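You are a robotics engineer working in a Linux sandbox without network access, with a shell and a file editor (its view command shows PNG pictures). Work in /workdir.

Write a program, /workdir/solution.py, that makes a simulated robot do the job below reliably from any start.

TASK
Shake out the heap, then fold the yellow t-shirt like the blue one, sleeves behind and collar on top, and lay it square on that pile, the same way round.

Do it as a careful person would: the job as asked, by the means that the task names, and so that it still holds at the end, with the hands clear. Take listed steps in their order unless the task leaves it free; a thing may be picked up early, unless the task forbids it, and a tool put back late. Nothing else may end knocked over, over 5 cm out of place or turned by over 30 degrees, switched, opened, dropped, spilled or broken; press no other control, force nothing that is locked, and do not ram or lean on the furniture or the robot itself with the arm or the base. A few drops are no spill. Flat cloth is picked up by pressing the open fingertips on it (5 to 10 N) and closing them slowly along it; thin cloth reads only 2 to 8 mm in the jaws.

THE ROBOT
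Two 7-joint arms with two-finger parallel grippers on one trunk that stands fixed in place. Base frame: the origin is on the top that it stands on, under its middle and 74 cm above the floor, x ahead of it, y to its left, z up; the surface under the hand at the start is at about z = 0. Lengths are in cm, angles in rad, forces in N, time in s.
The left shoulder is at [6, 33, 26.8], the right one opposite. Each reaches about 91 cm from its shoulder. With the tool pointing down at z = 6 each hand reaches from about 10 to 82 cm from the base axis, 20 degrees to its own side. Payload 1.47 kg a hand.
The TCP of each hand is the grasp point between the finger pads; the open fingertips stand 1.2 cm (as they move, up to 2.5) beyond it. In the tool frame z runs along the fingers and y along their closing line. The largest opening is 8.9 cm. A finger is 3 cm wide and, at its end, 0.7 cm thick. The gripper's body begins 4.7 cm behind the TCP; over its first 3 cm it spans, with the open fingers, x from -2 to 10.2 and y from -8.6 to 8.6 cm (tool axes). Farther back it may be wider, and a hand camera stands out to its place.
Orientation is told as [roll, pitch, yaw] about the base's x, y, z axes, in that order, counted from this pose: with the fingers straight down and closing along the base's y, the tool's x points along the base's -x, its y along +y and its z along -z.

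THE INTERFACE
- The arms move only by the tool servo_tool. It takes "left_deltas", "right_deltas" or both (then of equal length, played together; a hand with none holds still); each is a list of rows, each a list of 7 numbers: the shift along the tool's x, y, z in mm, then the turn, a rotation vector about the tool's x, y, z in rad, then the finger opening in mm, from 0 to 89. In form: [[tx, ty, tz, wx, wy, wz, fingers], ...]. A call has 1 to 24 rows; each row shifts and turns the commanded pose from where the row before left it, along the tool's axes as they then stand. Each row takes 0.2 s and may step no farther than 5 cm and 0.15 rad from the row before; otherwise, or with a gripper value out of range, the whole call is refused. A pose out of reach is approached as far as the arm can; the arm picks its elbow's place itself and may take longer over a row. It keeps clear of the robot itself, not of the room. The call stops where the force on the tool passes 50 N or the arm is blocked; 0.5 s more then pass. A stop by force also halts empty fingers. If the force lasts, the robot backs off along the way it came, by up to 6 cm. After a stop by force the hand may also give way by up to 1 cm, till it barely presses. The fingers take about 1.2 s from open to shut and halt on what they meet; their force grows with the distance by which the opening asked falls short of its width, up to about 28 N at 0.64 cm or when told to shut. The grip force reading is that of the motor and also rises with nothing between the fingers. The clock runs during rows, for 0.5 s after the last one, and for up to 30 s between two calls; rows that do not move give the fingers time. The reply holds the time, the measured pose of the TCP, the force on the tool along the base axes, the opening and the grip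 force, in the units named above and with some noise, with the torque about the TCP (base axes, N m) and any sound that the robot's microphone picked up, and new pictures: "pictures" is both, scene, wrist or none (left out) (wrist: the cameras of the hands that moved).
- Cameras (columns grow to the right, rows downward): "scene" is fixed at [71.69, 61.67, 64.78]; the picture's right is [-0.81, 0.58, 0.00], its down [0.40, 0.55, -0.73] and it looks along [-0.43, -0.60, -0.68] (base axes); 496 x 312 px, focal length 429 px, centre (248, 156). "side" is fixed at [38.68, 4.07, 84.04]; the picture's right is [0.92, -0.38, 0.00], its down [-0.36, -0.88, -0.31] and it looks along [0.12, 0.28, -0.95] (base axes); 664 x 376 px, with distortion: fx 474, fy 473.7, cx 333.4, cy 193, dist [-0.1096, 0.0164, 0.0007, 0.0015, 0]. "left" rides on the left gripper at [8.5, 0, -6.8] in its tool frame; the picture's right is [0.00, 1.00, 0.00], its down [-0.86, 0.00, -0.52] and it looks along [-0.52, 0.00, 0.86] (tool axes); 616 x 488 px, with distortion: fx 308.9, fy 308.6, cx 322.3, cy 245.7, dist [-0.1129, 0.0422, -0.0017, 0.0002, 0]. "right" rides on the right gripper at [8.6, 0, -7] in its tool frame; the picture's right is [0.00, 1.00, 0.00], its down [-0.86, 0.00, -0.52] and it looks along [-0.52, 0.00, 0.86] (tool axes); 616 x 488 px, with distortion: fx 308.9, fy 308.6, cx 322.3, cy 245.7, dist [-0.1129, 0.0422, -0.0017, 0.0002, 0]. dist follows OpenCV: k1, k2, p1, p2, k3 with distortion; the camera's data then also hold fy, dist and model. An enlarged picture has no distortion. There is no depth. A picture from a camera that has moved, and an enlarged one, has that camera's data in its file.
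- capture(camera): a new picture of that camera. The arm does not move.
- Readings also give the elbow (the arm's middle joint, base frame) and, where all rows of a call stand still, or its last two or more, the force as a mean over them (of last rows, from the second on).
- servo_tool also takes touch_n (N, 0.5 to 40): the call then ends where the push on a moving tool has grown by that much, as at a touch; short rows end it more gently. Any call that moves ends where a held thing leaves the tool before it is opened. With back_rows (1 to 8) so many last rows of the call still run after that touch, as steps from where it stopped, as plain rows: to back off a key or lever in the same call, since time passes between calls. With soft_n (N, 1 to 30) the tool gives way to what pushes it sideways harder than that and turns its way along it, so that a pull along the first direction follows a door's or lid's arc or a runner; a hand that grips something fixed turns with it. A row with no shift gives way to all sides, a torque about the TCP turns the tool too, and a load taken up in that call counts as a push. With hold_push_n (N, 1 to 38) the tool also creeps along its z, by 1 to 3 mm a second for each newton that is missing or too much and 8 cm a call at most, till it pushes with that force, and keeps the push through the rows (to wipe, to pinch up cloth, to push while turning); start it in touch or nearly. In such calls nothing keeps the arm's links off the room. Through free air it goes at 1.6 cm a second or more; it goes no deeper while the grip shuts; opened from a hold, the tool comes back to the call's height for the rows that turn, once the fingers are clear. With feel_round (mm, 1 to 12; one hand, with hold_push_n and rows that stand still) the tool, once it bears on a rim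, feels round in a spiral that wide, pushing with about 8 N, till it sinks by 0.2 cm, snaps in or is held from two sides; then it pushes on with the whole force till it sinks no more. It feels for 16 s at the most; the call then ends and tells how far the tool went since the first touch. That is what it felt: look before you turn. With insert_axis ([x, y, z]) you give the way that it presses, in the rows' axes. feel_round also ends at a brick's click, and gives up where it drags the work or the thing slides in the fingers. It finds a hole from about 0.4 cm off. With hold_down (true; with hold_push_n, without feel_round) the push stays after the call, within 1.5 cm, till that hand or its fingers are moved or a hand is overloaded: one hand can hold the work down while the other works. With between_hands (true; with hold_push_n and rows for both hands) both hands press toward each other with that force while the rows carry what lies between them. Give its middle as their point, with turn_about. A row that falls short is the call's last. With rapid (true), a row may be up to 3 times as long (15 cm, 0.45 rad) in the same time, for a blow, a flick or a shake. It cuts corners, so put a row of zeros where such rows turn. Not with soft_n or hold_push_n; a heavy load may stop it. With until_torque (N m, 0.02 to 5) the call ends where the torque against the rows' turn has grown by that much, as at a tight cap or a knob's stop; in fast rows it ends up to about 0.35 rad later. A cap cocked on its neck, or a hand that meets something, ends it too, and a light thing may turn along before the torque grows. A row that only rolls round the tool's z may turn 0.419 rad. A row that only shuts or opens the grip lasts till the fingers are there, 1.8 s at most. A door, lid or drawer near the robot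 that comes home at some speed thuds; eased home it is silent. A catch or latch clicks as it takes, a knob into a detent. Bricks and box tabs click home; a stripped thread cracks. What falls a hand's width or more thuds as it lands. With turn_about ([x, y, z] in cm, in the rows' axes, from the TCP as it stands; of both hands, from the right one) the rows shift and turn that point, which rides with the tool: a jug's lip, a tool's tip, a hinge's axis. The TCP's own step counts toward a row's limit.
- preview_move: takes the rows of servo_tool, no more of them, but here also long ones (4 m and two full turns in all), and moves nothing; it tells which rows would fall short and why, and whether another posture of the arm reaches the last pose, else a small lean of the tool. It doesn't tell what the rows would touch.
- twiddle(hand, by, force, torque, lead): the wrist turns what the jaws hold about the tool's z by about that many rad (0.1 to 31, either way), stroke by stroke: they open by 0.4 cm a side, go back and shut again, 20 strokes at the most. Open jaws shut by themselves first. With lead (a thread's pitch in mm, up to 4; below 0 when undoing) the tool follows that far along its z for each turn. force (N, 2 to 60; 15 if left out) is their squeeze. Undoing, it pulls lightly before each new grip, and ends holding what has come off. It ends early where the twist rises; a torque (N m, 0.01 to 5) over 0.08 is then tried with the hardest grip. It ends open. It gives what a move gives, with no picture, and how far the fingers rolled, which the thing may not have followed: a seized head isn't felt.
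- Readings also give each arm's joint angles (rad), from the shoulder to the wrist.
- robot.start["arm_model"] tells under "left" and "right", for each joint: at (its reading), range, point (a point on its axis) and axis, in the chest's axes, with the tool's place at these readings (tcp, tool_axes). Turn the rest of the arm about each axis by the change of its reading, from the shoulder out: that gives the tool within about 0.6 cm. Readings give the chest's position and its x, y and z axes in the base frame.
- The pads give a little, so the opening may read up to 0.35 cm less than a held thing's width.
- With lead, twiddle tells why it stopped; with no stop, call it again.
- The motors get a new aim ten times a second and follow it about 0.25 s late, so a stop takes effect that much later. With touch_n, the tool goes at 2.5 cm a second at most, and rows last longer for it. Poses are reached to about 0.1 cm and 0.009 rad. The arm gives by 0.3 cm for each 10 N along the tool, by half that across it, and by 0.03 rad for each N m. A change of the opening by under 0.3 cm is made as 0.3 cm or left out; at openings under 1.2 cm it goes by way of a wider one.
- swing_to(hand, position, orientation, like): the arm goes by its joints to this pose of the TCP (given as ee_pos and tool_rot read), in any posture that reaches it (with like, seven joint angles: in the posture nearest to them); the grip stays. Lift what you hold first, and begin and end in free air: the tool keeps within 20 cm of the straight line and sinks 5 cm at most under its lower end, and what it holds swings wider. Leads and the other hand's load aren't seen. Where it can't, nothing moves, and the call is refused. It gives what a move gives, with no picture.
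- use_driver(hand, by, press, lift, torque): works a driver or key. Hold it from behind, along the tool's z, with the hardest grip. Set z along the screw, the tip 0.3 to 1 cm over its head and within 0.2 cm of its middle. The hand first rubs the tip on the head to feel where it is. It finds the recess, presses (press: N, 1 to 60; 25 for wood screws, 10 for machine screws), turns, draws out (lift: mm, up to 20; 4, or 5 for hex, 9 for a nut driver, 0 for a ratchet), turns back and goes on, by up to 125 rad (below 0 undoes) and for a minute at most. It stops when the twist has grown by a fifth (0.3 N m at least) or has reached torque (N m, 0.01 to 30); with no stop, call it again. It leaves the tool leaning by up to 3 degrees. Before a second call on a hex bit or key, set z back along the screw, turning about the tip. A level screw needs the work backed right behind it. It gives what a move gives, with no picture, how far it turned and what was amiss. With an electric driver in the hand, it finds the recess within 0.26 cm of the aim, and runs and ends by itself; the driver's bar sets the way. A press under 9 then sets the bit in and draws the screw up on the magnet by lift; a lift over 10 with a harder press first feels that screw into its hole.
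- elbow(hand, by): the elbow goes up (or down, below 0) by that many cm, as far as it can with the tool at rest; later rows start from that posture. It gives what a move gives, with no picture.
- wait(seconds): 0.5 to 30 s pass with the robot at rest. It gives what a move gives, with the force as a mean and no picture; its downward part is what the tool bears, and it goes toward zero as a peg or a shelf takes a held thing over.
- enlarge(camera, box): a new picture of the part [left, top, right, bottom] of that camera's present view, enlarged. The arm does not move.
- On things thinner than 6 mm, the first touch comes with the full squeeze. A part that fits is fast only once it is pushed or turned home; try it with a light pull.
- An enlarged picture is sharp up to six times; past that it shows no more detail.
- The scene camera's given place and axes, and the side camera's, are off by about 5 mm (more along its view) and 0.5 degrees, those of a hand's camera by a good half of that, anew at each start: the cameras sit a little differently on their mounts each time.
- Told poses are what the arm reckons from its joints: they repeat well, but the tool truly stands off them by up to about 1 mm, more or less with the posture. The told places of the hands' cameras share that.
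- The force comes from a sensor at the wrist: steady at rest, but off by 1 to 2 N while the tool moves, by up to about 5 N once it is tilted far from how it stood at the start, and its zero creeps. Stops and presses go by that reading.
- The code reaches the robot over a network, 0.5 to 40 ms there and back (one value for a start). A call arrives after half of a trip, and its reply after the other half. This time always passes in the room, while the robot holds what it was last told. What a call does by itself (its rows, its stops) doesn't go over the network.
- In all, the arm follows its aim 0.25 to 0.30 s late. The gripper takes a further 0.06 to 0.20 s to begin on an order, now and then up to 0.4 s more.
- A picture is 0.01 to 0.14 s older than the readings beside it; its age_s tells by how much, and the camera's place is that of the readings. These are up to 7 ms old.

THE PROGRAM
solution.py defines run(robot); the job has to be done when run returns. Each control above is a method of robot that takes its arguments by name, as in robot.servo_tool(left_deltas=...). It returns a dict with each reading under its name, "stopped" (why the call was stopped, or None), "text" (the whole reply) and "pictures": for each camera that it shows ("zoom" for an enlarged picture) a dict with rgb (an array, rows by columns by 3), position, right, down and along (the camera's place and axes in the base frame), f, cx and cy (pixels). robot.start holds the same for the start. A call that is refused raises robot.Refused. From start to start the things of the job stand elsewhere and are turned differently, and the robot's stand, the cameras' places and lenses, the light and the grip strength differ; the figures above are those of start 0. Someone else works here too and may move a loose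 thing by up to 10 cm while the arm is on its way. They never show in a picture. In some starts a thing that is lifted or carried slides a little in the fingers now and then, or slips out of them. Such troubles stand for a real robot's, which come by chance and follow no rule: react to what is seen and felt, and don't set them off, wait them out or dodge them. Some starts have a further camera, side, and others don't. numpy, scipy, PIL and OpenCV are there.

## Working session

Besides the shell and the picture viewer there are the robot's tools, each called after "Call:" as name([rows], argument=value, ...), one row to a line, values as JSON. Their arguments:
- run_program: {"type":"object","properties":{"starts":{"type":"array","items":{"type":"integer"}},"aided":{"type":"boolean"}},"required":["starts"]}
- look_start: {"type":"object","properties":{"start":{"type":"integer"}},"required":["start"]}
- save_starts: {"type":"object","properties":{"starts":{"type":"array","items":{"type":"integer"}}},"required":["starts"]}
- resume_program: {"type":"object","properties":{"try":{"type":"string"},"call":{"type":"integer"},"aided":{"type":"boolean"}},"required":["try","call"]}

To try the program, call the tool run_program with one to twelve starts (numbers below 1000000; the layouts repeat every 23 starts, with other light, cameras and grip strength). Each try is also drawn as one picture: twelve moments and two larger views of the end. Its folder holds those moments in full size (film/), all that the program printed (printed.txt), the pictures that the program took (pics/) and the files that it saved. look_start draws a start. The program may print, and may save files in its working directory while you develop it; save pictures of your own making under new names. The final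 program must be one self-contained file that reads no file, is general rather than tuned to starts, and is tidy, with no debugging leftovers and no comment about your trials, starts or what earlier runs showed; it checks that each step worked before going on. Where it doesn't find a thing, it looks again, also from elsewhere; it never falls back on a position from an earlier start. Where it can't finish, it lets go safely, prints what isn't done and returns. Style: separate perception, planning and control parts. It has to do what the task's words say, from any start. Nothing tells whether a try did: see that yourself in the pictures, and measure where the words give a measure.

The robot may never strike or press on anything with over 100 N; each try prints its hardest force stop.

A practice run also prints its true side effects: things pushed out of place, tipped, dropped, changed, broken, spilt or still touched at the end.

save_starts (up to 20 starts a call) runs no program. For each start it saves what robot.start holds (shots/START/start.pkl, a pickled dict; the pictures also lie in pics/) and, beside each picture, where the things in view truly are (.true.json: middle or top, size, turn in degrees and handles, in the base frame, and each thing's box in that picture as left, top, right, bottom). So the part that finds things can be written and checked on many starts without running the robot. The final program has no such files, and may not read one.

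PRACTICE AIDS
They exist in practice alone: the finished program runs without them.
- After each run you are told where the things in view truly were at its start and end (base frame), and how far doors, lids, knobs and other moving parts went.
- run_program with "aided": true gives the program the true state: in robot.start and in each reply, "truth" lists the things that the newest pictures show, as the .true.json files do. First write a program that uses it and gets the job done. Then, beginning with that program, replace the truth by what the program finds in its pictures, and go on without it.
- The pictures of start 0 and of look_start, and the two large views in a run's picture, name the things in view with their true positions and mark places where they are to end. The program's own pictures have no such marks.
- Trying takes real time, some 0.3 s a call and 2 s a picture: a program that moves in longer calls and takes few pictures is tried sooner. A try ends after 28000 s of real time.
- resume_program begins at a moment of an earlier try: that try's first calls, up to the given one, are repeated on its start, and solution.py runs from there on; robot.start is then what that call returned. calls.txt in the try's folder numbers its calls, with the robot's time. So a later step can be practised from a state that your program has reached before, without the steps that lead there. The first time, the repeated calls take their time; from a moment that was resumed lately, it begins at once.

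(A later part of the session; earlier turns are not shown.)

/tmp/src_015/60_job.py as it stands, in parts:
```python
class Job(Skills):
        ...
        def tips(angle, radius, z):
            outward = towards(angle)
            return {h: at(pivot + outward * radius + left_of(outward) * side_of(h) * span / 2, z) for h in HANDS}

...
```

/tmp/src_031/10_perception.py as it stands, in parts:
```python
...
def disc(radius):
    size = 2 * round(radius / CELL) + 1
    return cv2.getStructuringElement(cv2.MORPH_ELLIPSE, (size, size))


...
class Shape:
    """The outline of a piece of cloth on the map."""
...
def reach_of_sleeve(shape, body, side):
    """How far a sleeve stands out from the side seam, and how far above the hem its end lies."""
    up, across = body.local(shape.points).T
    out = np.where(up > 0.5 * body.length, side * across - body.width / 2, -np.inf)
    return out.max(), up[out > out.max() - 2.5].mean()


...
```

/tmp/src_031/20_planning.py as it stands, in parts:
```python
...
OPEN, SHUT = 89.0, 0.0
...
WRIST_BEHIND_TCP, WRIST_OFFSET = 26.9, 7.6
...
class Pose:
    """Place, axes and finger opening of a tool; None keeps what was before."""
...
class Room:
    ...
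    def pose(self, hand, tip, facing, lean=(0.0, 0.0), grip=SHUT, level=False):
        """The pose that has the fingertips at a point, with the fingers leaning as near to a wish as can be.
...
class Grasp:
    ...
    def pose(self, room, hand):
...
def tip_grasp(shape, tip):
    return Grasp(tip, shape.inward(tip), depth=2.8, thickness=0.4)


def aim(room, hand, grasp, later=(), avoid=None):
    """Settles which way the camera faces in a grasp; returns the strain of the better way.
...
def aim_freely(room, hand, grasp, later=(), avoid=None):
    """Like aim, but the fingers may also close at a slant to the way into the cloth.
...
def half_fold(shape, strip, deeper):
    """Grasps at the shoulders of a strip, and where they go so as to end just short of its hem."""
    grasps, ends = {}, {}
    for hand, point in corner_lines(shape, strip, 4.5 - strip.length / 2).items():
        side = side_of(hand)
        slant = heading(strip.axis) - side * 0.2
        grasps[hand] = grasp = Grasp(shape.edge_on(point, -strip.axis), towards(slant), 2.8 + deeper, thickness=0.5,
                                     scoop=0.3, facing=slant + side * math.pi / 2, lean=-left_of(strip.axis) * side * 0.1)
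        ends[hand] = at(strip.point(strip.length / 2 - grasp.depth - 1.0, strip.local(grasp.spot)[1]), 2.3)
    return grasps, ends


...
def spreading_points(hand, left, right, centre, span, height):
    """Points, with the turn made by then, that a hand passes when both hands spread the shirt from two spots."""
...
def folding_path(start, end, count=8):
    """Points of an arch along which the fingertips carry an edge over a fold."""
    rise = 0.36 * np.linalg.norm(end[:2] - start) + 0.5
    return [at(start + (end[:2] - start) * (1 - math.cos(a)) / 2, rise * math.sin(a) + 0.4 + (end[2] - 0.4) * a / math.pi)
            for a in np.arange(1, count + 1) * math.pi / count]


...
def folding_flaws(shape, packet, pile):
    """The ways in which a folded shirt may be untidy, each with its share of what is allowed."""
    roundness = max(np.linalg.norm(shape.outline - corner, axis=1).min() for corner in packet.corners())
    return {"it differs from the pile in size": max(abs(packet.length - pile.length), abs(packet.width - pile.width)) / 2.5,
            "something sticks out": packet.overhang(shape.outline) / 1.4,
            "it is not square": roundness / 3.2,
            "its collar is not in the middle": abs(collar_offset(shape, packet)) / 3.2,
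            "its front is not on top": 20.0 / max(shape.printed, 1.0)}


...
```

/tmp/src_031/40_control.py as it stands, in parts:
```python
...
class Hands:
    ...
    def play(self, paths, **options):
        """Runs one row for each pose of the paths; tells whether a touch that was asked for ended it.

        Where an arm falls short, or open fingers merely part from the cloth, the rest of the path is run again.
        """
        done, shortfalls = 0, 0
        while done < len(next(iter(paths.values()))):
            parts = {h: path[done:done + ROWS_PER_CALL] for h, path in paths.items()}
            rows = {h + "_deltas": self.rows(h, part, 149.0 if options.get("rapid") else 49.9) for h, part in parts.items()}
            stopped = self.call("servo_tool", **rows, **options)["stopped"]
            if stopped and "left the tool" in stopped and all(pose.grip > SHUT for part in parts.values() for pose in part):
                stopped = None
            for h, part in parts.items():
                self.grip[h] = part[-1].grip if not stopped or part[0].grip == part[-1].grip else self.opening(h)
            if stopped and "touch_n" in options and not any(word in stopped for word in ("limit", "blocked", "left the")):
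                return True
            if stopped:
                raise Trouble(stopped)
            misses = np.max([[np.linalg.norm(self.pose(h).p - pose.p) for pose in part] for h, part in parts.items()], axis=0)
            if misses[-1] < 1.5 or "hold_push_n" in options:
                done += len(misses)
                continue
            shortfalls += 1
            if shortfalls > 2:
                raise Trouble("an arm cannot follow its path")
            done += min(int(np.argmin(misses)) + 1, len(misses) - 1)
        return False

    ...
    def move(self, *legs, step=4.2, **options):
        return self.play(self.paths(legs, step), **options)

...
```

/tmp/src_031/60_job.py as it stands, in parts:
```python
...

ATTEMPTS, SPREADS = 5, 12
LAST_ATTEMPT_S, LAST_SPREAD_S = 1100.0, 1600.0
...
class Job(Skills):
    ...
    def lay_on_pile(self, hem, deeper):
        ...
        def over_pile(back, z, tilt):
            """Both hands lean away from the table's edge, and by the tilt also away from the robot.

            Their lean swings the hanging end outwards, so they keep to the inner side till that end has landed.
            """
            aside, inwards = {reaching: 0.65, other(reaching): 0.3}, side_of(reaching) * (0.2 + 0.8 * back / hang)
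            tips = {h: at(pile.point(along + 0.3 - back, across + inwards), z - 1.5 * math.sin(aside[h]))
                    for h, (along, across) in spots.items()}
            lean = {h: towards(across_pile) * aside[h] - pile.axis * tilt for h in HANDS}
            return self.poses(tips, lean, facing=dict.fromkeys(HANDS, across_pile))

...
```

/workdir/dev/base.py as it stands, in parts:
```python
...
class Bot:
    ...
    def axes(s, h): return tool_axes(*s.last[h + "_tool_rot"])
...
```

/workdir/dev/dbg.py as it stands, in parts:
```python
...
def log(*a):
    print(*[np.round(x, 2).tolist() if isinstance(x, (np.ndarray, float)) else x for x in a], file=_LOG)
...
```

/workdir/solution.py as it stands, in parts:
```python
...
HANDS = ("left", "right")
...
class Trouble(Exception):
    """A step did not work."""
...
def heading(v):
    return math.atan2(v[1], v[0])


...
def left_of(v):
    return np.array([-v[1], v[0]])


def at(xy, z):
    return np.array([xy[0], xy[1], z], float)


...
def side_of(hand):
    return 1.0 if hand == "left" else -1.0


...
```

View /workdir/view/a.png

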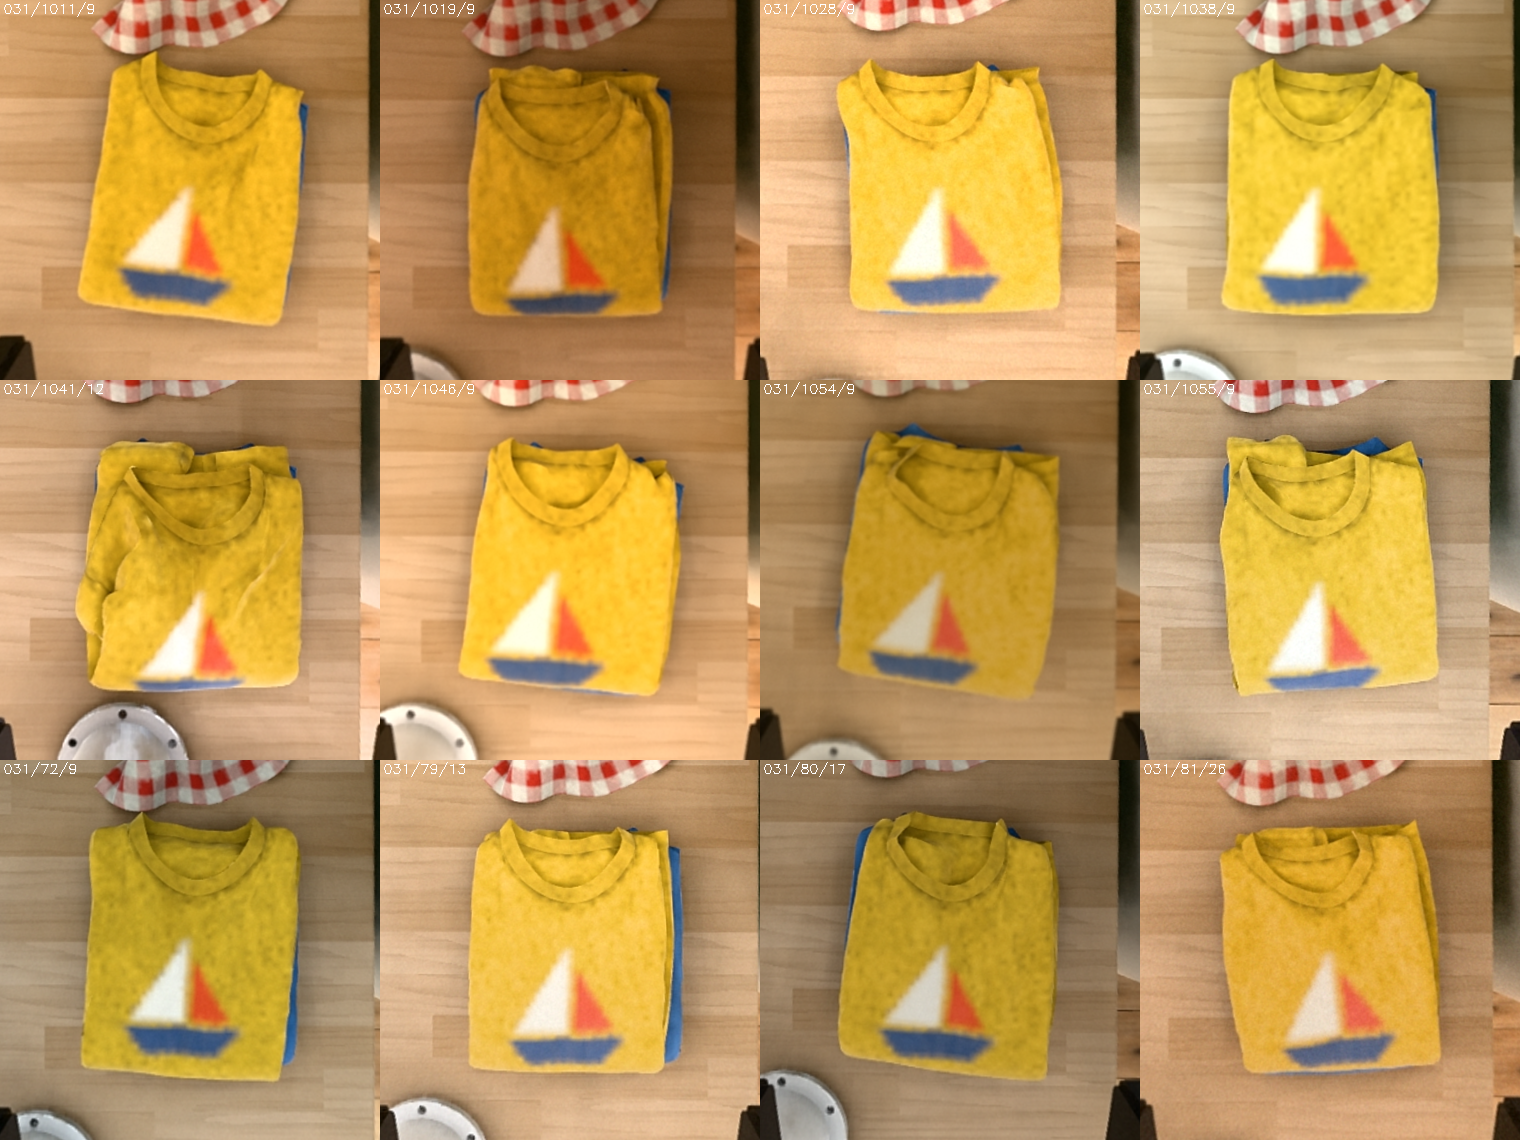

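```bash
cd /workdir; cat dev/regress.py | head -40; cat > dev/place.py <<'EOF'
import glob,re,ast,sys,numpy as np
rows=[]
for run in sys.argv[1:]:
  for d in sorted(glob.glob(f'/workdir/runs/{run}_start*')):
    try: L=open(d+'/log.txt').read().splitlines()
    except: continue
    pile=None;tab=None;first=True
    for l in L:
        if l.startswith('pile '):
            m=re.match(r'pile (\[.*?\]) (\[.*?\]) (\S+) (\S+) (\S+)',l); pile=(ast.literal_eval(m[1]),ast.literal_eval(m[2]),float(m[3]),float(m[4]))
        if l.startswith('check table'):
            m=re.match(r'check table (\[.*?\]) (\S+) (\S+) (\S+)',l); tab=(ast.literal_eval(m[1]),float(m[2]),float(m[3]),float(m[4])); first=True
        if l.startswith('check pile') and first:
            first=False
            m=re.match(r'check pile (\[.*?\]) (\S+) (\S+) (\S+)',l); o=ast.literal_eval(m[1])
            rows.append((d.split('/')[-1],pile[0][0],pile[0][1],np.arctan2(pile[1][1],pile[1][0]),tab[1],tab[2],tab[3],o[0],o[1],float(m[2]),float(m[3]),float(m[4])))
rows.sort(key=lambda r:r[3])
for r in rows: print('%-14s pile %5.1f %5.1f a %+.2f | tab a %+.2f %4.1f %4.1f | off %+.2f %+.2f turn %+.2f  %4.1f %4.1f'%r)
A=np.array([r[1:] for r in rows])
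X=np.c_[np.ones(len(A)),A[:,0]-29,A[:,1]+42,A[:,2],A[:,3]]
for n,k in (('along',6),('across',7),('turn',8)):
    c,*_=np.linalg.lstsq(X,A[:,k],rcond=None); r=A[:,k]-X@c
    se=np.sqrt(np.diag(np.linalg.inv(X.T@X))*r.var())
    print(n,np.round(c,3),'se',np.round(se,3),'sd',A[:,k].std().round(3),'->',r.std().round(3))
EOF
python3 dev/place.py 024 025 026 031; ls runs | cut -c1-3 | uniq -c | tail -12
```

```text
"""old against new perception on the real pictures"""
import sys; sys.path.insert(0,'/workdir/dev')
from stress import *
O={'__name__':'o'}; exec(''.join(open(f).read() for f in sorted(glob.glob('/tmp/src_026/*.py'))),O)
def one(d):
    names=sorted(f[:-5] for f in os.listdir(d+'/pics') if f.endswith('json') and not f.startswith('000')); out=[]
    for i,n in enumerate(names):
        p=load(d,n); h=n.split('_')[1]; z=p['position'][2]; g=grip(p)
        def res(M,fold):
            T=M['TopView']
            if i==0: return 'wall',np.array([M['free_depth'](T(p,0.,g))])
            if h=='right' and p['position'][1]<-15:
                s=M['find_shirt'](T(p,6.2,g),fold)
                if s is None or s.area<200 or s.centre[1]>-25:
                    s=M['find_pile'](T(p,3.7,g))
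                    if s is None: return 'pile',np.zeros(6)
                    b=M['folded_box'](s); return 'pile',np.r_[b.centre,b.length,b.width,10*heading(b.axis),s.cut_off*5]
            if h=='right' or z<37:
                s=M['find_shirt'](T(p,6.2 if h=='right' else 2.,g),fold)
                b=fit_box(s,towards(0)); return 'packet',np.r_[b.centre,b.length,b.width,10*heading(b.axis),b.overhang(s.outline),s.printed/20,collar_offset(s,b)/2,max(0,b.overhang(uncovered_pile(s)))*(h=='right')]
            s=M['find_shirt'](T(p,0.5,g))
            return 'shirt',np.r_[s.outline.min(0),s.outline.max(0),s.area/40,s.cut_off*5]
        try: k,a=res(O,3.5); _,b=res(G,True); e=np.abs(a-b); out.append((d[-11:]+' '+n,k,e.max(),int(e.argmax()),b-a))
        except Exception as x: print(d,n,repr(x))
    return out
ds=sorted(sum((glob.glob('/workdir/runs/'+a) for a in sys.argv[1:]),[])); cv2.setNumThreads(1)
R=sum(Pool(2).map(one,ds),[])
for k in ('wall','pile','shirt','packet'):
    e=[r[2] for r in R if r[1]==k]; print(k,len(e),np.percentile(e,[50,90,99,100]).round(2),'bias',np.median([r[4] for r in R if r[1]==k],0).round(2))
for r in sorted(R,key=lambda r:-r[2])[:14]: print(r[0],r[1],'%.1f'%r[2],r[3])
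024_start44    pile  25.6 -48.7 a -0.25 | tab a +0.12 19.8 16.5 | off -0.16 -0.34 turn +0.14  20.5 17.2
026_start67    pile  25.7 -49.1 a -0.25 | tab a -0.06 20.2 15.9 | off +0.68 +0.24 turn -0.06  19.6 16.1
025_start65    pile  31.4 -43.8 a -0.19 | tab a -0.06 20.5 16.5 | off +0.35 -0.42 turn -0.02  20.2 16.7
025_start65    pile  31.5 -43.8 a -0.19 | tab a +0.01 20.6 17.1 | off +0.50 +0.04 turn -0.09  19.9 17.0
031_start1054  pile  31.3 -43.9 a -0.19 | tab a +0.07 20.1 16.6 | off -0.74 -0.83 turn +0.09  20.4 17.1
024_start46    pile  26.8 -49.8 a -0.15 | tab a +0.00 20.6 16.2 | off +0.15 -1.21 turn +0.02  19.8 16.3
026_start69    pile  26.6 -48.9 a -0.14 | tab a +0.00 20.4 16.8 | off +0.11 +0.14 turn +0.02  20.5 17.4
026_start78    pile  26.6 -48.7 a -0.14 | tab a +0.05 19.9 16.3 | off +0.95 -0.80 turn +0.04  20.3 17.0
025_start57    pile  26.0 -48.8 a -0.13 | tab a +0.03 20.2 16.1 | off +0.70 -0.02 turn -0.02  20.1 16.3
025_start57    pile  26.0 -48.8 a -0.13 | tab a +0.09 20.5 16.5 | off +0.63 +0.20 turn -0.10  20.1 16.7
031_start80    pile  25.9 -49.0 a -0.13 | tab a -0.03 20.7 17.1 | off -0.06 -0.96 turn +0.03  20.8 17.4
031_start1046  pile  25.9 -48.6 a -0.12 | tab a +0.13 20.0 16.4 | off +0.73 -0.02 turn +0.01  19.4 16.6
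026_start68    pile  33.0 -44.6 a -0.08 | tab a +0.04 20.6 16.8 | off +0.64 +0.00 turn -0.02  20.6 17.2
031_start1011  pile  33.3 -44.6 a -0.08 | tab a +0.00 20.2 16.4 | off +0.72 +0.42 turn -0.05  20.6 16.6
025_start64    pile  27.4 -50.0 a -0.07 | tab a +0.04 20.4 18.1 | off -0.24 +0.31 turn -0.01  20.9 18.6
024_start36    pile  30.8 -43.2 a -0.04 | tab a -0.04 19.9 16.5 | off -0.25 -0.82 turn +0.12  19.8 16.5
025_start59    pile  31.0 -43.1 a -0.04 | tab a +0.02 20.4 15.7 | off -0.11 +0.45 turn -0.05  20.1 15.7
031_start1041  pile  25.8 -39.6 a -0.04 | tab a +0.02 20.5 17.1 | off +0.54 -0.27 turn -0.03  20.0 17.9
024_start52    pile  25.8 -39.6 a -0.03 | tab a +0.04 20.1 16.4 | off +0.76 -1.12 turn +0.06  20.0 16.7
026_start74    pile  30.8 -44.7 a -0.03 | tab a +0.05 20.9 16.4 | off +0.96 -0.16 turn -0.04  20.2 16.8
026_start75    pile  26.0 -39.5 a -0.03 | tab a +0.03 20.1 16.2 | off -0.02 +0.53 turn -0.05  20.3 16.4
024_start54    pile  28.3 -39.3 a +0.00 | tab a +0.08 19.9 16.4 | off +0.20 -0.77 turn +0.06  20.1 16.5
026_start77    pile  27.7 -39.5 a +0.00 | tab a +0.02 20.1 16.0 | off -0.27 +0.08 turn -0.03  20.7 16.5
024_start48    pile  28.1 -49.4 a +0.02 | tab a +0.04 20.4 16.6 | off +0.78 -1.59 turn +0.09  20.4 17.2
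024_start48    pile  28.0 -49.4 a +0.02 | tab a +0.07 20.7 17.4 | off +0.13 -0.83 turn +0.04  19.6 18.5
025_start63    pile  31.9 -43.4 a +0.02 | tab a +0.06 19.9 16.9 | off -0.16 +0.21 turn +0.01  20.6 17.2
026_start71    pile  28.2 -49.3 a +0.02 | tab a +0.04 21.2 17.6 | off +0.04 -0.48 turn -0.03  20.3 17.9
026_start76    pile  28.4 -50.1 a +0.02 | tab a +0.06 20.5 17.5 | off +0.05 -0.24 turn -0.02  20.6 17.8
031_start1019  pile  28.5 -49.9 a +0.02 | tab a +0.02 20.4 16.1 | off +0.15 +0.28 turn -0.06  20.0 16.0
031_start1038  pile  28.2 -48.8 a +0.03 | tab a -0.11 20.1 16.7 | off +0.49 +0.81 turn -0.02  20.3 17.1
031_start72    pile  28.2 -48.9 a +0.03 | tab a +0.04 20.3 16.4 | off +0.49 +0.65 turn -0.12  21.0 16.7
024_start49    pile  28.2 -49.1 a +0.04 | tab a +0.00 19.6 16.6 | off +1.04 -1.43 turn +0.13  19.8 17.0
025_start56    pile  26.9 -48.8 a +0.04 | tab a -0.14 20.2 19.6 | off -0.60 +0.13 turn -0.10  21.7 20.4
025_start66    pile  32.3 -45.1 a +0.04 | tab a +0.04 20.6 15.8 | off +0.76 +0.18 turn -0.02  20.4 16.1
031_start1055  pile  32.2 -44.8 a +0.04 | tab a +0.10 20.8 17.4 | off +0.19 -0.29 turn +0.03  20.5 17.0
031_start79    pile  27.1 -48.2 a +0.04 | tab a +0.00 20.0 15.8 | off +0.42 +0.97 turn -0.09  20.1 16.4
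025_start58    pile  32.4 -45.0 a +0.05 | tab a +0.02 20.4 16.5 | off +0.53 -0.11 turn -0.03  20.3 17.3
025_start58    pile  32.4 -45.0 a +0.05 | tab a +0.00 20.4 17.0 | off +0.19 -0.13 turn -0.01  20.1 17.4
031_start81    pile  32.0 -44.8 a +0.07 | tab a +0.01 20.7 16.1 | off +1.51 +0.39 turn -0.02  19.4 16.0
031_start81    pile  32.0 -44.8 a +0.07 | tab a +0.02 20.5 16.7 | off +1.00 -0.16 turn +0.02  19.8 16.9
024_start50    pile  32.8 -45.2 a +0.08 | tab a -0.02 20.3 15.6 | off +0.77 +0.37 turn -0.00  20.4 15.8
026_start73    pile  32.3 -44.9 a +0.08 | tab a +0.02 20.3 16.3 | off -0.45 +0.45 turn -0.01  20.3 17.0
024_start39    pile  31.1 -44.8 a +0.09 | tab a +0.08 20.2 16.6 | off +0.28 -0.33 turn +0.06  20.6 17.1
025_start62    pile  30.9 -45.0 a +0.09 | tab a +0.02 19.9 16.0 | off -0.43 -0.07 turn -0.09  20.2 16.2
031_start1028  pile  31.0 -44.8 a +0.09 | tab a +0.05 20.1 16.6 | off +0.56 -0.27 turn -0.01  20.3 17.0
024_start37    pile  26.3 -33.9 a +0.10 | tab a +0.01 20.1 15.8 | off +0.46 -0.26 turn +0.01  20.5 16.7
025_start60    pile  26.1 -33.9 a +0.10 | tab a +0.00 20.8 16.4 | off -0.55 +0.16 turn -0.05  20.2 16.7
024_start47    pile  27.6 -50.1 a +0.16 | tab a +0.01 20.4 16.8 | off +0.83 -0.88 turn +0.05  20.9 17.1
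026_start70    pile  27.6 -50.0 a +0.16 | tab a +0.03 19.9 16.2 | off +0.74 +0.80 turn -0.05  20.1 16.8
024_start38    pile  25.6 -49.8 a +0.22 | tab a +0.03 20.3 16.6 | off +0.02 -0.90 turn +0.03  20.7 17.3
025_start61    pile  25.7 -49.4 a +0.22 | tab a +0.03 20.1 16.6 | off +0.10 +0.62 turn -0.08  20.7 17.3
along [ 0.223  0.023 -0.021  0.137  0.742] se [0.097 0.026 0.017 0.603 1.354] sd 0.48 -> 0.469
across [-8.400e-02  2.800e-02  1.000e-03  6.270e-01 -1.932e+00] se [0.118 0.032 0.02  0.735 1.649] sd 0.59 -> 0.572
turn [-0.014  0.     0.    -0.062  0.319] se [0.012 0.003 0.002 0.073 0.164] sd 0.059 -> 0.057
      1 017
      1 018
      1 019
      1 020
      1 021
      1 022
      1 023
     12 024
     12 025
     12 026
      1 030
     12 031
```

```bash
cd /workdir; grep -h "== look" runs/031_*/log.txt | awk '$7>1000 {printf "%d/%.0f ", $7, $9}'; echo; sed -i 's|"its front is not on top": 20.0 / max|"its front is not on top": 12.0 / max|' src/20_planning.py; sed -i 's|ATTEMPTS, SPREADS = 5, 12|ATTEMPTS, SPREADS = 5, 18|; s|(0.2 + 0.8 \* back / hang)|(0.3 + 0.5 * back / hang)|' src/60_job.py; diff -r src /tmp/src_031; cat src/*.py > solution.py; python3 -m pyflakes solution.py 2>&1 | head; awk 'length>125' solution.py | wc -l; awk '{ if (length>m) m=length } END {print m}' solution.py; cat dev/mock.py | head -70
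```

```text
1008/9 1432/0 1456/0 1104/0 1018/9 1466/0 1479/0 1081/0 1420/0 1419/0 1085/0 1014/8 1403/0 1339/0 1045/0 1251/0 1075/0 1355/0 1352/0 1043/0 1381/0 1424/0 1110/0 1321/0 1378/0 1056/0 1012/7 1429/0 1465/0 1138/0 1402/0 1437/0 1077/0 1008/7 1395/0 1387/38 1433/0 1381/0 1036/0 1021/9 1432/0 1470/36 1401/0 1191/23 1325/0 1142/21 1392/0 1448/0 1110/0 1030/10 1479/0 1499/0 1104/0 1036/0 1449/38 1044/37 1095/0 1493/0 1511/0 1122/0 
diff -r src/20_planning.py /tmp/src_031/20_planning.py
327c327
<             "its front is not on top": 12.0 / max(shape.printed, 1.0)}
---
>             "its front is not on top": 20.0 / max(shape.printed, 1.0)}
diff -r src/60_job.py /tmp/src_031/60_job.py
5c5
< ATTEMPTS, SPREADS = 5, 18
---
> ATTEMPTS, SPREADS = 5, 12
382c382
<             aside, inwards = {reaching: 0.65, other(reaching): 0.3}, side_of(reaching) * (0.3 + 0.5 * back / hang)
---
>             aside, inwards = {reaching: 0.65, other(reaching): 0.3}, side_of(reaching) * (0.2 + 0.8 * back / hang)
python3.13: No module named pyflakes
4
130
"""kinematic stand-in: checks rows, reach, shelf; draws a fixed polygon"""
import sys, os, pickle, json, numpy as np, cv2, shutil
from scipy.spatial.transform import Rotation as Rot
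src=open('/workdir/solution.py').read()
st=int(sys.argv[1]) if len(sys.argv)>1 else 8
d=f'/tmp/mock_start{st}'; shutil.rmtree(d,ignore_errors=True); os.makedirs(d); os.chdir(d)
G={'__name__':'sol'}; exec(compile(src,'/workdir/solution.py','exec'),G)
D=np.diag([-1.,1,-1])
half=[(0,0),(14,0),(14,24),(19.5,22.5),(23.5,31),(14,37),(6,39.5),(0,38.5)]
poly=np.array(half+[(-x,y) for x,y in half[-2:0:-1]],float)
SH=np.stack([61-poly[:,1],poly[:,0]+0],1)
PILE=np.array([float(v) for v in os.environ.get('PILE','0,-9').split(',')]); WALL=71.3; YC=np.clip(PILE[1]+3.5,0,8)
HEAP=np.array([float(v) for v in os.environ.get('HEAP','55,27').split(',')])
SEQ=os.environ.get('SEQ','heap,T,flat,flat,side1,strip,packet,done').split(',')
half=[(0,0),(16,0),(16,24),(20,23.5),(24,33),(6,42),(0,41)]
poly=np.array(half+[(-x,y) for x,y in half[-2:0:-1]],float)
F=lambda P:np.stack([58-np.array(P,float)[:,1],np.array(P,float)[:,0]+YC],1)
SHAPES=dict(heap=HEAP+np.array([[3,-12.5],[9,-6],[9,2],[5,8],[-5.4,11],[-9,6.5],[-8,-1],[-3,-9]]),T=F([(-16,34),(16,34),(16,9),(24,3),(23,1),(-23,1),(-24,3),(-16,9)]),flat=F(poly),up=F(poly),
  side1=F(np.c_[np.maximum(poly[:,0],-8.8),poly[:,1]]),strip=F(np.c_[np.clip(poly[:,0],-8.8,8.8),np.where(poly[:,1]>30,np.maximum(poly[:,1],40.5),poly[:,1])]),packet=F([(-8.8,-1),(8.8,-1),(8.8,20),(-8.8,20)]),done=np.array([[17,-31],[38,-31],[38,-48],[17,-48.]])+PILE,
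  kite=F([(25,2),(-25,2),(-15,32),(-5,28)]),tri=F([(25,2),(-25,2),(0,20)]),tail=F([(24,18),(-24,20),(0,28)]),turned=np.stack([36+poly[:,0],-9+poly[:,1]*0.55],1))
class Refused(Exception): pass
class Mock:
    Refused=Refused
    def __init__(s):
        s.start=pickle.load(open(f'/workdir/shots/{st%23}/start.pkl','rb')); s.r={k:v for k,v in s.start.items() if k not in('pictures','arm_model')}
        s.arm={h:G['Arm'](s.start['arm_model'][h],np.array([0,0,26.8])) for h in('left','right')}
        s.r['truth']=[{'name':'yellow t-shirt','own_corners':[[57,15,0],[57,-15,0],[30,23.5,0],[30,-23.5,0]],'neck':[22.5,0,0],'lies_open':1,'centre':[38,3,0]}]; s.n=0; s.start['truth']=s.r['truth']
    def pose(s,h): return np.array(s.r[h+'_ee_pos'],float),Rot.from_euler('xyz',s.r[h+'_tool_rot']).as_matrix()@D
    def set(s,h,p,R): s.r[h+'_ee_pos']=list(p); s.r[h+'_tool_rot']=list(Rot.from_matrix(R@D).as_euler('xyz'))
    def check(s,h,p,R,warn):
        q,e=s.arm[h].posture(p,R); s.r[h+'_joint angles']=list(q)
        tcp,T,P,A=s.arm[h].forward(q)
        if e>0.3: warn.setdefault(h+' reach',(p.round(1),R[:,2].round(2),round(e,1),q.round(2)))
        if abs(q[6])>2.85 and s.n>1: warn.setdefault(h+' q7',(p.round(1),q.round(2)))
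        if q[3]>3.06: warn.setdefault(h+' q4',(p.round(1),q.round(2)))
        balls=[(p+R@[0,0,-27],5.5),(P[4],6),(p+R@[8.5,0,-7.5],3),(p+R@[0,0,-12],5.5),(p+R@[0,0,-20],5),((P[3]+P[4])/2,6),(P[3],7)]
        for c,r in balls:
            if np.hypot(max(0,50.5-c[0]),max(0,62-c[2]))<r: warn.setdefault(h+' shelf',(p.round(1),c.round(1)))
            if c[0]+r>WALL: warn.setdefault(h+' wall',(p.round(1),c.round(1)))
            if c[2]-r<0: warn.setdefault(h+' table',(p.round(1),c.round(1)))
            if c[2]+r>82: warn.setdefault(h+' high',(p.round(1),c.round(1)))
            if np.hypot(c[0],c[1])<r+6: warn.setdefault(h+' pole',(p.round(1),c.round(1)))
        s.balls[h]=balls
        if len(s.balls)==2 and (h=='right' or not s.both):
            m=min(np.linalg.norm(a-b)-ra-rb for a,ra in s.balls['left'] for b,rb in s.balls['right'])
            if m<1: warn.setdefault('arms',(h,p.round(1),round(m,1)))
    both=False; balls={}; k=0; was=False
    def stage(s): return SEQ[min(s.k,len(SEQ)-1)]
    def shape(s): return SHAPES[s.stage()]
    def rep(s,dt,**k):
        s.n+=1; s.r['t']+=dt; return dict(s.r,stopped=None,text='',**k)
    def servo_tool(s,left_deltas=None,right_deltas=None,rapid=False,**kw):
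        warn={}; rows={h:r for h,r in(('left',left_deltas),('right',right_deltas)) if r}
        n=len(next(iter(rows.values()))); assert 1<=n<=24 and all(len(r)==n for r in rows.values())
        json.dumps(kw); s.both=len(rows)==2
        for i in range(n):
            for h,rr in rows.items():
                r=rr[i]; k=3 if rapid else 1; p,R=s.pose(h)
                if np.linalg.norm(r[:3])>50*k or np.linalg.norm(r[3:6])>0.15*k or not 0<=r[6]<=89: raise Refused(f'row {i} {h} {np.round(r,3)}')
                p=p+R@r[:3]/10; R=R@Rot.from_rotvec(r[3:6]).as_matrix(); s.set(h,p,R); s.r[h+'_width']=max(r[6]/10,0.45); s.r[h+'_grasp_force']=25 if r[6]<3 else 0
                if i%2==(n-1)%2: s.check(h,p,R,warn)
        now=any(s.r[h+'_width']<0.5 for h in s.arm)
        if s.was and not now: s.k+=1
        s.was=now
        for k,v in warn.items(): print('call',s.n+1,k,*v)
        return s.rep(n*0.2+0.5)
    def swing_to(s,hand,position,orientation,like=None):
        s.set(hand,np.array(position),Rot.from_euler('xyz',orientation).as_matrix()@D); w={}; s.check(hand,*s.pose(hand),w)
        for k,v in w.items(): print('swing',k,*v)
        return s.rep(4)
```

```bash
cd /workdir; awk 'length>120 {print FILENAME":"FNR": "$0}' src/*.py; python3 - <<'EOF'
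import ast,re
src=open('/workdir/solution.py').read()
t=ast.parse(src)
names=[n.name for n in ast.walk(t) if isinstance(n,(ast.FunctionDef,ast.ClassDef))]
names+=[x.id for n in t.body if isinstance(n,ast.Assign) for tg in n.targets for x in ast.walk(tg) if isinstance(x,ast.Name)]
print([n for n in names if len(re.findall(r'\b'+n+r'\b',src))<2])
EOF
```

```text
src/10_perception.py:226:     whole = cv2.morphologyEx((yellow | (inked & within)).astype(np.uint8), cv2.MORPH_CLOSE, disc(3.5 if folded else 0.4))
src/10_perception.py:388:     return math.sqrt(np.mean(difference ** 2)) < 0.65 and all(reach_of_sleeve(shape, body, side)[0] > 1.5 for side in (1, -1))
src/20_planning.py:81:         reach = np.linalg.norm(tcp - WRIST_BEHIND_TCP * axes[:, :, 2] - WRIST_OFFSET * neutral - self.shoulders[hand], axis=1)
src/20_planning.py:256:                                      scoop=0.3, facing=slant + side * math.pi / 2, lean=-left_of(strip.axis) * side * 0.1)
src/20_planning.py:311:     return [at(start + (end[:2] - start) * (1 - math.cos(a)) / 2, rise * math.sin(a) + 0.4 + (end[2] - 0.4) * a / math.pi)
src/20_planning.py:323:     return {"it differs from the pile in size": max(abs(packet.length - pile.length), abs(packet.width - pile.width)) / 2.5,
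src/40_control.py:114:             rows = {h + "_deltas": self.rows(h, part, 149.0 if options.get("rapid") else 49.9) for h, part in parts.items()}
src/40_control.py:116:             if stopped and "left the tool" in stopped and all(pose.grip > SHUT for part in parts.values() for pose in part):
src/40_control.py:120:             if stopped and "touch_n" in options and not any(word in stopped for word in ("limit", "blocked", "left the")):
src/40_control.py:124:             misses = np.max([[np.linalg.norm(self.pose(h).p - pose.p) for pose in part] for h, part in parts.items()], axis=0)
src/60_job.py:38:         hands.move({h: Pose((min(p[0], 36.0), side_of(h) * max(side_of(h) * p[1], 22.0), 30.0)) for h, p in starts.items()})
src/60_job.py:154:             grasp, strain = aim_freely(self.room, hand, tip_grasp(shape, tips[side < 0]), [(at(p, 3), 0.0) for p in bow])
src/60_job.py:186:         options = [(*aim_freely(self.room, h, grasp, [(at(self.centre + (0, side_of(h) * 24), 1), 0.0)]), h) for h in HANDS]
src/60_job.py:220:             aim(self.room, hand, grasp, spreading_points(hand, left.spot, right.spot, self.centre, 28.0, 42.0), rival.spot)
src/60_job.py:232:         way += [(point, quarter) for point in ((x - 6, 2, hang), (x - 2, 6, 28), (x - 1, 6, 14), (x - 1, 0, 5), (x - 1, -7, 0.7))]
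[]
```

```bash
cd /workdir; python3 - <<'EOF'
def rep(f,a,b):
    s=open(f).read(); assert s.count(a)==1,(f,a,s.count(a)); open(f,'w').write(s.replace(a,b))
P,L,C,J='src/10_perception.py','src/20_planning.py','src/40_control.py','src/60_job.py'
rep(P,"""    whole = cv2.morphologyEx((yellow | (inked & within)).astype(np.uint8), cv2.MORPH_CLOSE, disc(3.5 if folded else 0.4))
    shape = Shape(whole > 0, view)
""","""    cloth = (yellow | (inked & within)).astype(np.uint8)
    shape = Shape(cv2.morphologyEx(cloth, cv2.MORPH_CLOSE, disc(3.5 if folded else 0.4)) > 0, view)
""")
rep(P,"""    return math.sqrt(np.mean(difference ** 2)) < 0.65 and all(reach_of_sleeve(shape, body, side)[0] > 1.5 for side in (1, -1))
""","""    sleeves_show = all(reach_of_sleeve(shape, body, side)[0] > 1.5 for side in (1, -1))
    return sleeves_show and math.sqrt(np.mean(difference ** 2)) < 0.65
""")
rep(L,"""        reach = np.linalg.norm(tcp - WRIST_BEHIND_TCP * axes[:, :, 2] - WRIST_OFFSET * neutral - self.shoulders[hand], axis=1)
""","""        wrist = tcp - WRIST_BEHIND_TCP * axes[:, :, 2] - WRIST_OFFSET * neutral
        reach = np.linalg.norm(wrist - self.shoulders[hand], axis=1)
""")
rep(L,"""        slant = heading(strip.axis) - side * 0.2
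""","""        slant, lean = heading(strip.axis) - side * 0.2, -left_of(strip.axis) * side * 0.1
""")
rep(L,"lean=-left_of(strip.axis) * side * 0.1)","lean=lean)")
rep(L,"""    rise = 0.36 * np.linalg.norm(end[:2] - start) + 0.5
    return [at(start + (end[:2] - start) * (1 - math.cos(a)) / 2,""","""    way = end[:2] - start
    rise = 0.36 * np.linalg.norm(way) + 0.5
    return [at(start + way * (1 - math.cos(a)) / 2,""")
rep(L,"""    return {"it differs from the pile in size": max(abs(packet.length - pile.length), abs(packet.width - pile.width)) / 2.5,
""","""    misfit = max(abs(packet.length - pile.length), abs(packet.width - pile.width))
    return {"it differs from the pile in size": misfit / 2.5,
""")
rep(C,"""        done, shortfalls = 0, 0
""","""        done, shortfalls, longest = 0, 0, 149.0 if options.get("rapid") else 49.9
""")
rep(C,"""self.rows(h, part, 149.0 if options.get("rapid") else 49.9) for""","""self.rows(h, part, longest) for""")
rep(C,"""            if stopped and "left the tool" in stopped and all(pose.grip > SHUT for part in parts.values() for pose in part):
                stopped = None
""","""            empty = all(pose.grip > SHUT for part in parts.values() for pose in part)
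            if stopped and empty and "left the tool" in stopped:
                stopped = None
""")
rep(C,"""            if stopped and "touch_n" in options and not any(word in stopped for word in ("limit", "blocked", "left the")):
                return True
            if stopped:
                raise Trouble(stopped)
            misses = np.max([[np.linalg.norm(self.pose(h).p - pose.p) for pose in part] for h, part in parts.items()], axis=0)
""","""            if stopped:
                if "touch_n" in options and not any(word in stopped for word in ("limit", "blocked", "left the")):
                    return True
                raise Trouble(stopped)
            misses = np.max([np.linalg.norm([pose.p for pose in part] - self.pose(h).p, axis=1)
                             for h, part in parts.items()], axis=0)
""")
rep(J,"""        hands.move({h: Pose((min(p[0], 36.0), side_of(h) * max(side_of(h) * p[1], 22.0), 30.0)) for h, p in starts.items()})
""","""        hands.move({h: Pose((min(p[0], 36.0), side_of(h) * max(side_of(h) * p[1], 22.0), 30.0))
                    for h, p in starts.items()})
""")
rep(J,"""            grasp, strain = aim_freely(self.room, hand, tip_grasp(shape, tips[side < 0]), [(at(p, 3), 0.0) for p in bow])
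""","""            later = [(at(p, 3), 0.0) for p in bow]
            grasp, strain = aim_freely(self.room, hand, tip_grasp(shape, tips[side < 0]), later)
""")
rep(J,"""        options = [(*aim_freely(self.room, h, grasp, [(at(self.centre + (0, side_of(h) * 24), 1), 0.0)]), h) for h in HANDS]
""","""        ends = {h: at(self.centre + (0, side_of(h) * 24), 1) for h in HANDS}
        options = [(*aim_freely(self.room, h, grasp, [(ends[h], 0.0)]), h) for h in HANDS]
""")
rep(J,"""            aim(self.room, hand, grasp, spreading_points(hand, left.spot, right.spot, self.centre, 28.0, 42.0), rival.spot)
""","""            later = spreading_points(hand, left.spot, right.spot, self.centre, 28.0, 42.0)
            aim(self.room, hand, grasp, later, rival.spot)
""")
rep(J,"""        way += [(point, quarter) for point in ((x - 6, 2, hang), (x - 2, 6, 28), (x - 1, 6, 14), (x - 1, 0, 5), (x - 1, -7, 0.7))]
""","""        laying = ((x - 6, 2, hang), (x - 2, 6, 28), (x - 1, 6, 14), (x - 1, 0, 5), (x - 1, -7, 0.7))
        way += [(point, quarter) for point in laying]
""")
s=open(C).read()
if not s.startswith('\n\n'): open(C,'w').write('\n'+s)
EOF
cat src/*.py > solution.py; awk 'length>120' solution.py | wc -l; grep -n -B3 -A2 "^# ------" solution.py | cut -c1-90 | head -50; python3 dev/mock.py 8 | tail -2; SEQ=heap,T,up,turned,flat,flat,side1,strip,packet,done python3 dev/mock.py 8 | tail -2
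```

```text
0
23-    """A pinch did not take the cloth, which still lies much as it did."""
24-
25-
26:# ----------------------------------------------------------------------------- geometr
27-
28-def unit(v):
--
75-    return 1.0 if hand == "left" else -1.0
76-
77-
78:# ----------------------------------------------------------------------------- percept
79-
80-CELL = 0.2
--
465-    return sleeves_show and math.sqrt(np.mean(difference ** 2)) < 0.65
466-
467-
468:# ----------------------------------------------------------------------------- planni
469-
470-OPEN, SHUT = 89.0, 0.0
--
806-        raise Trouble("the folded shirt is not right: " + ", ".join(found))
807-
808-
809:# ----------------------------------------------------------------------------- contro
810-
811-FINGERS_DOWN = np.diag([-1.0, 1.0, -1.0])
--
1111-                   leg(way, rise + 6, max(opening, 34.0)))
1112-
1113-
1114:# ----------------------------------------------------------------------------- the j
1115-
1116-ATTEMPTS, SPREADS = 5, 18
The yellow shirt lies folded on the pile.
done calls 104 t 200
The yellow shirt lies folded on the pile.
done calls 126 t 254
```

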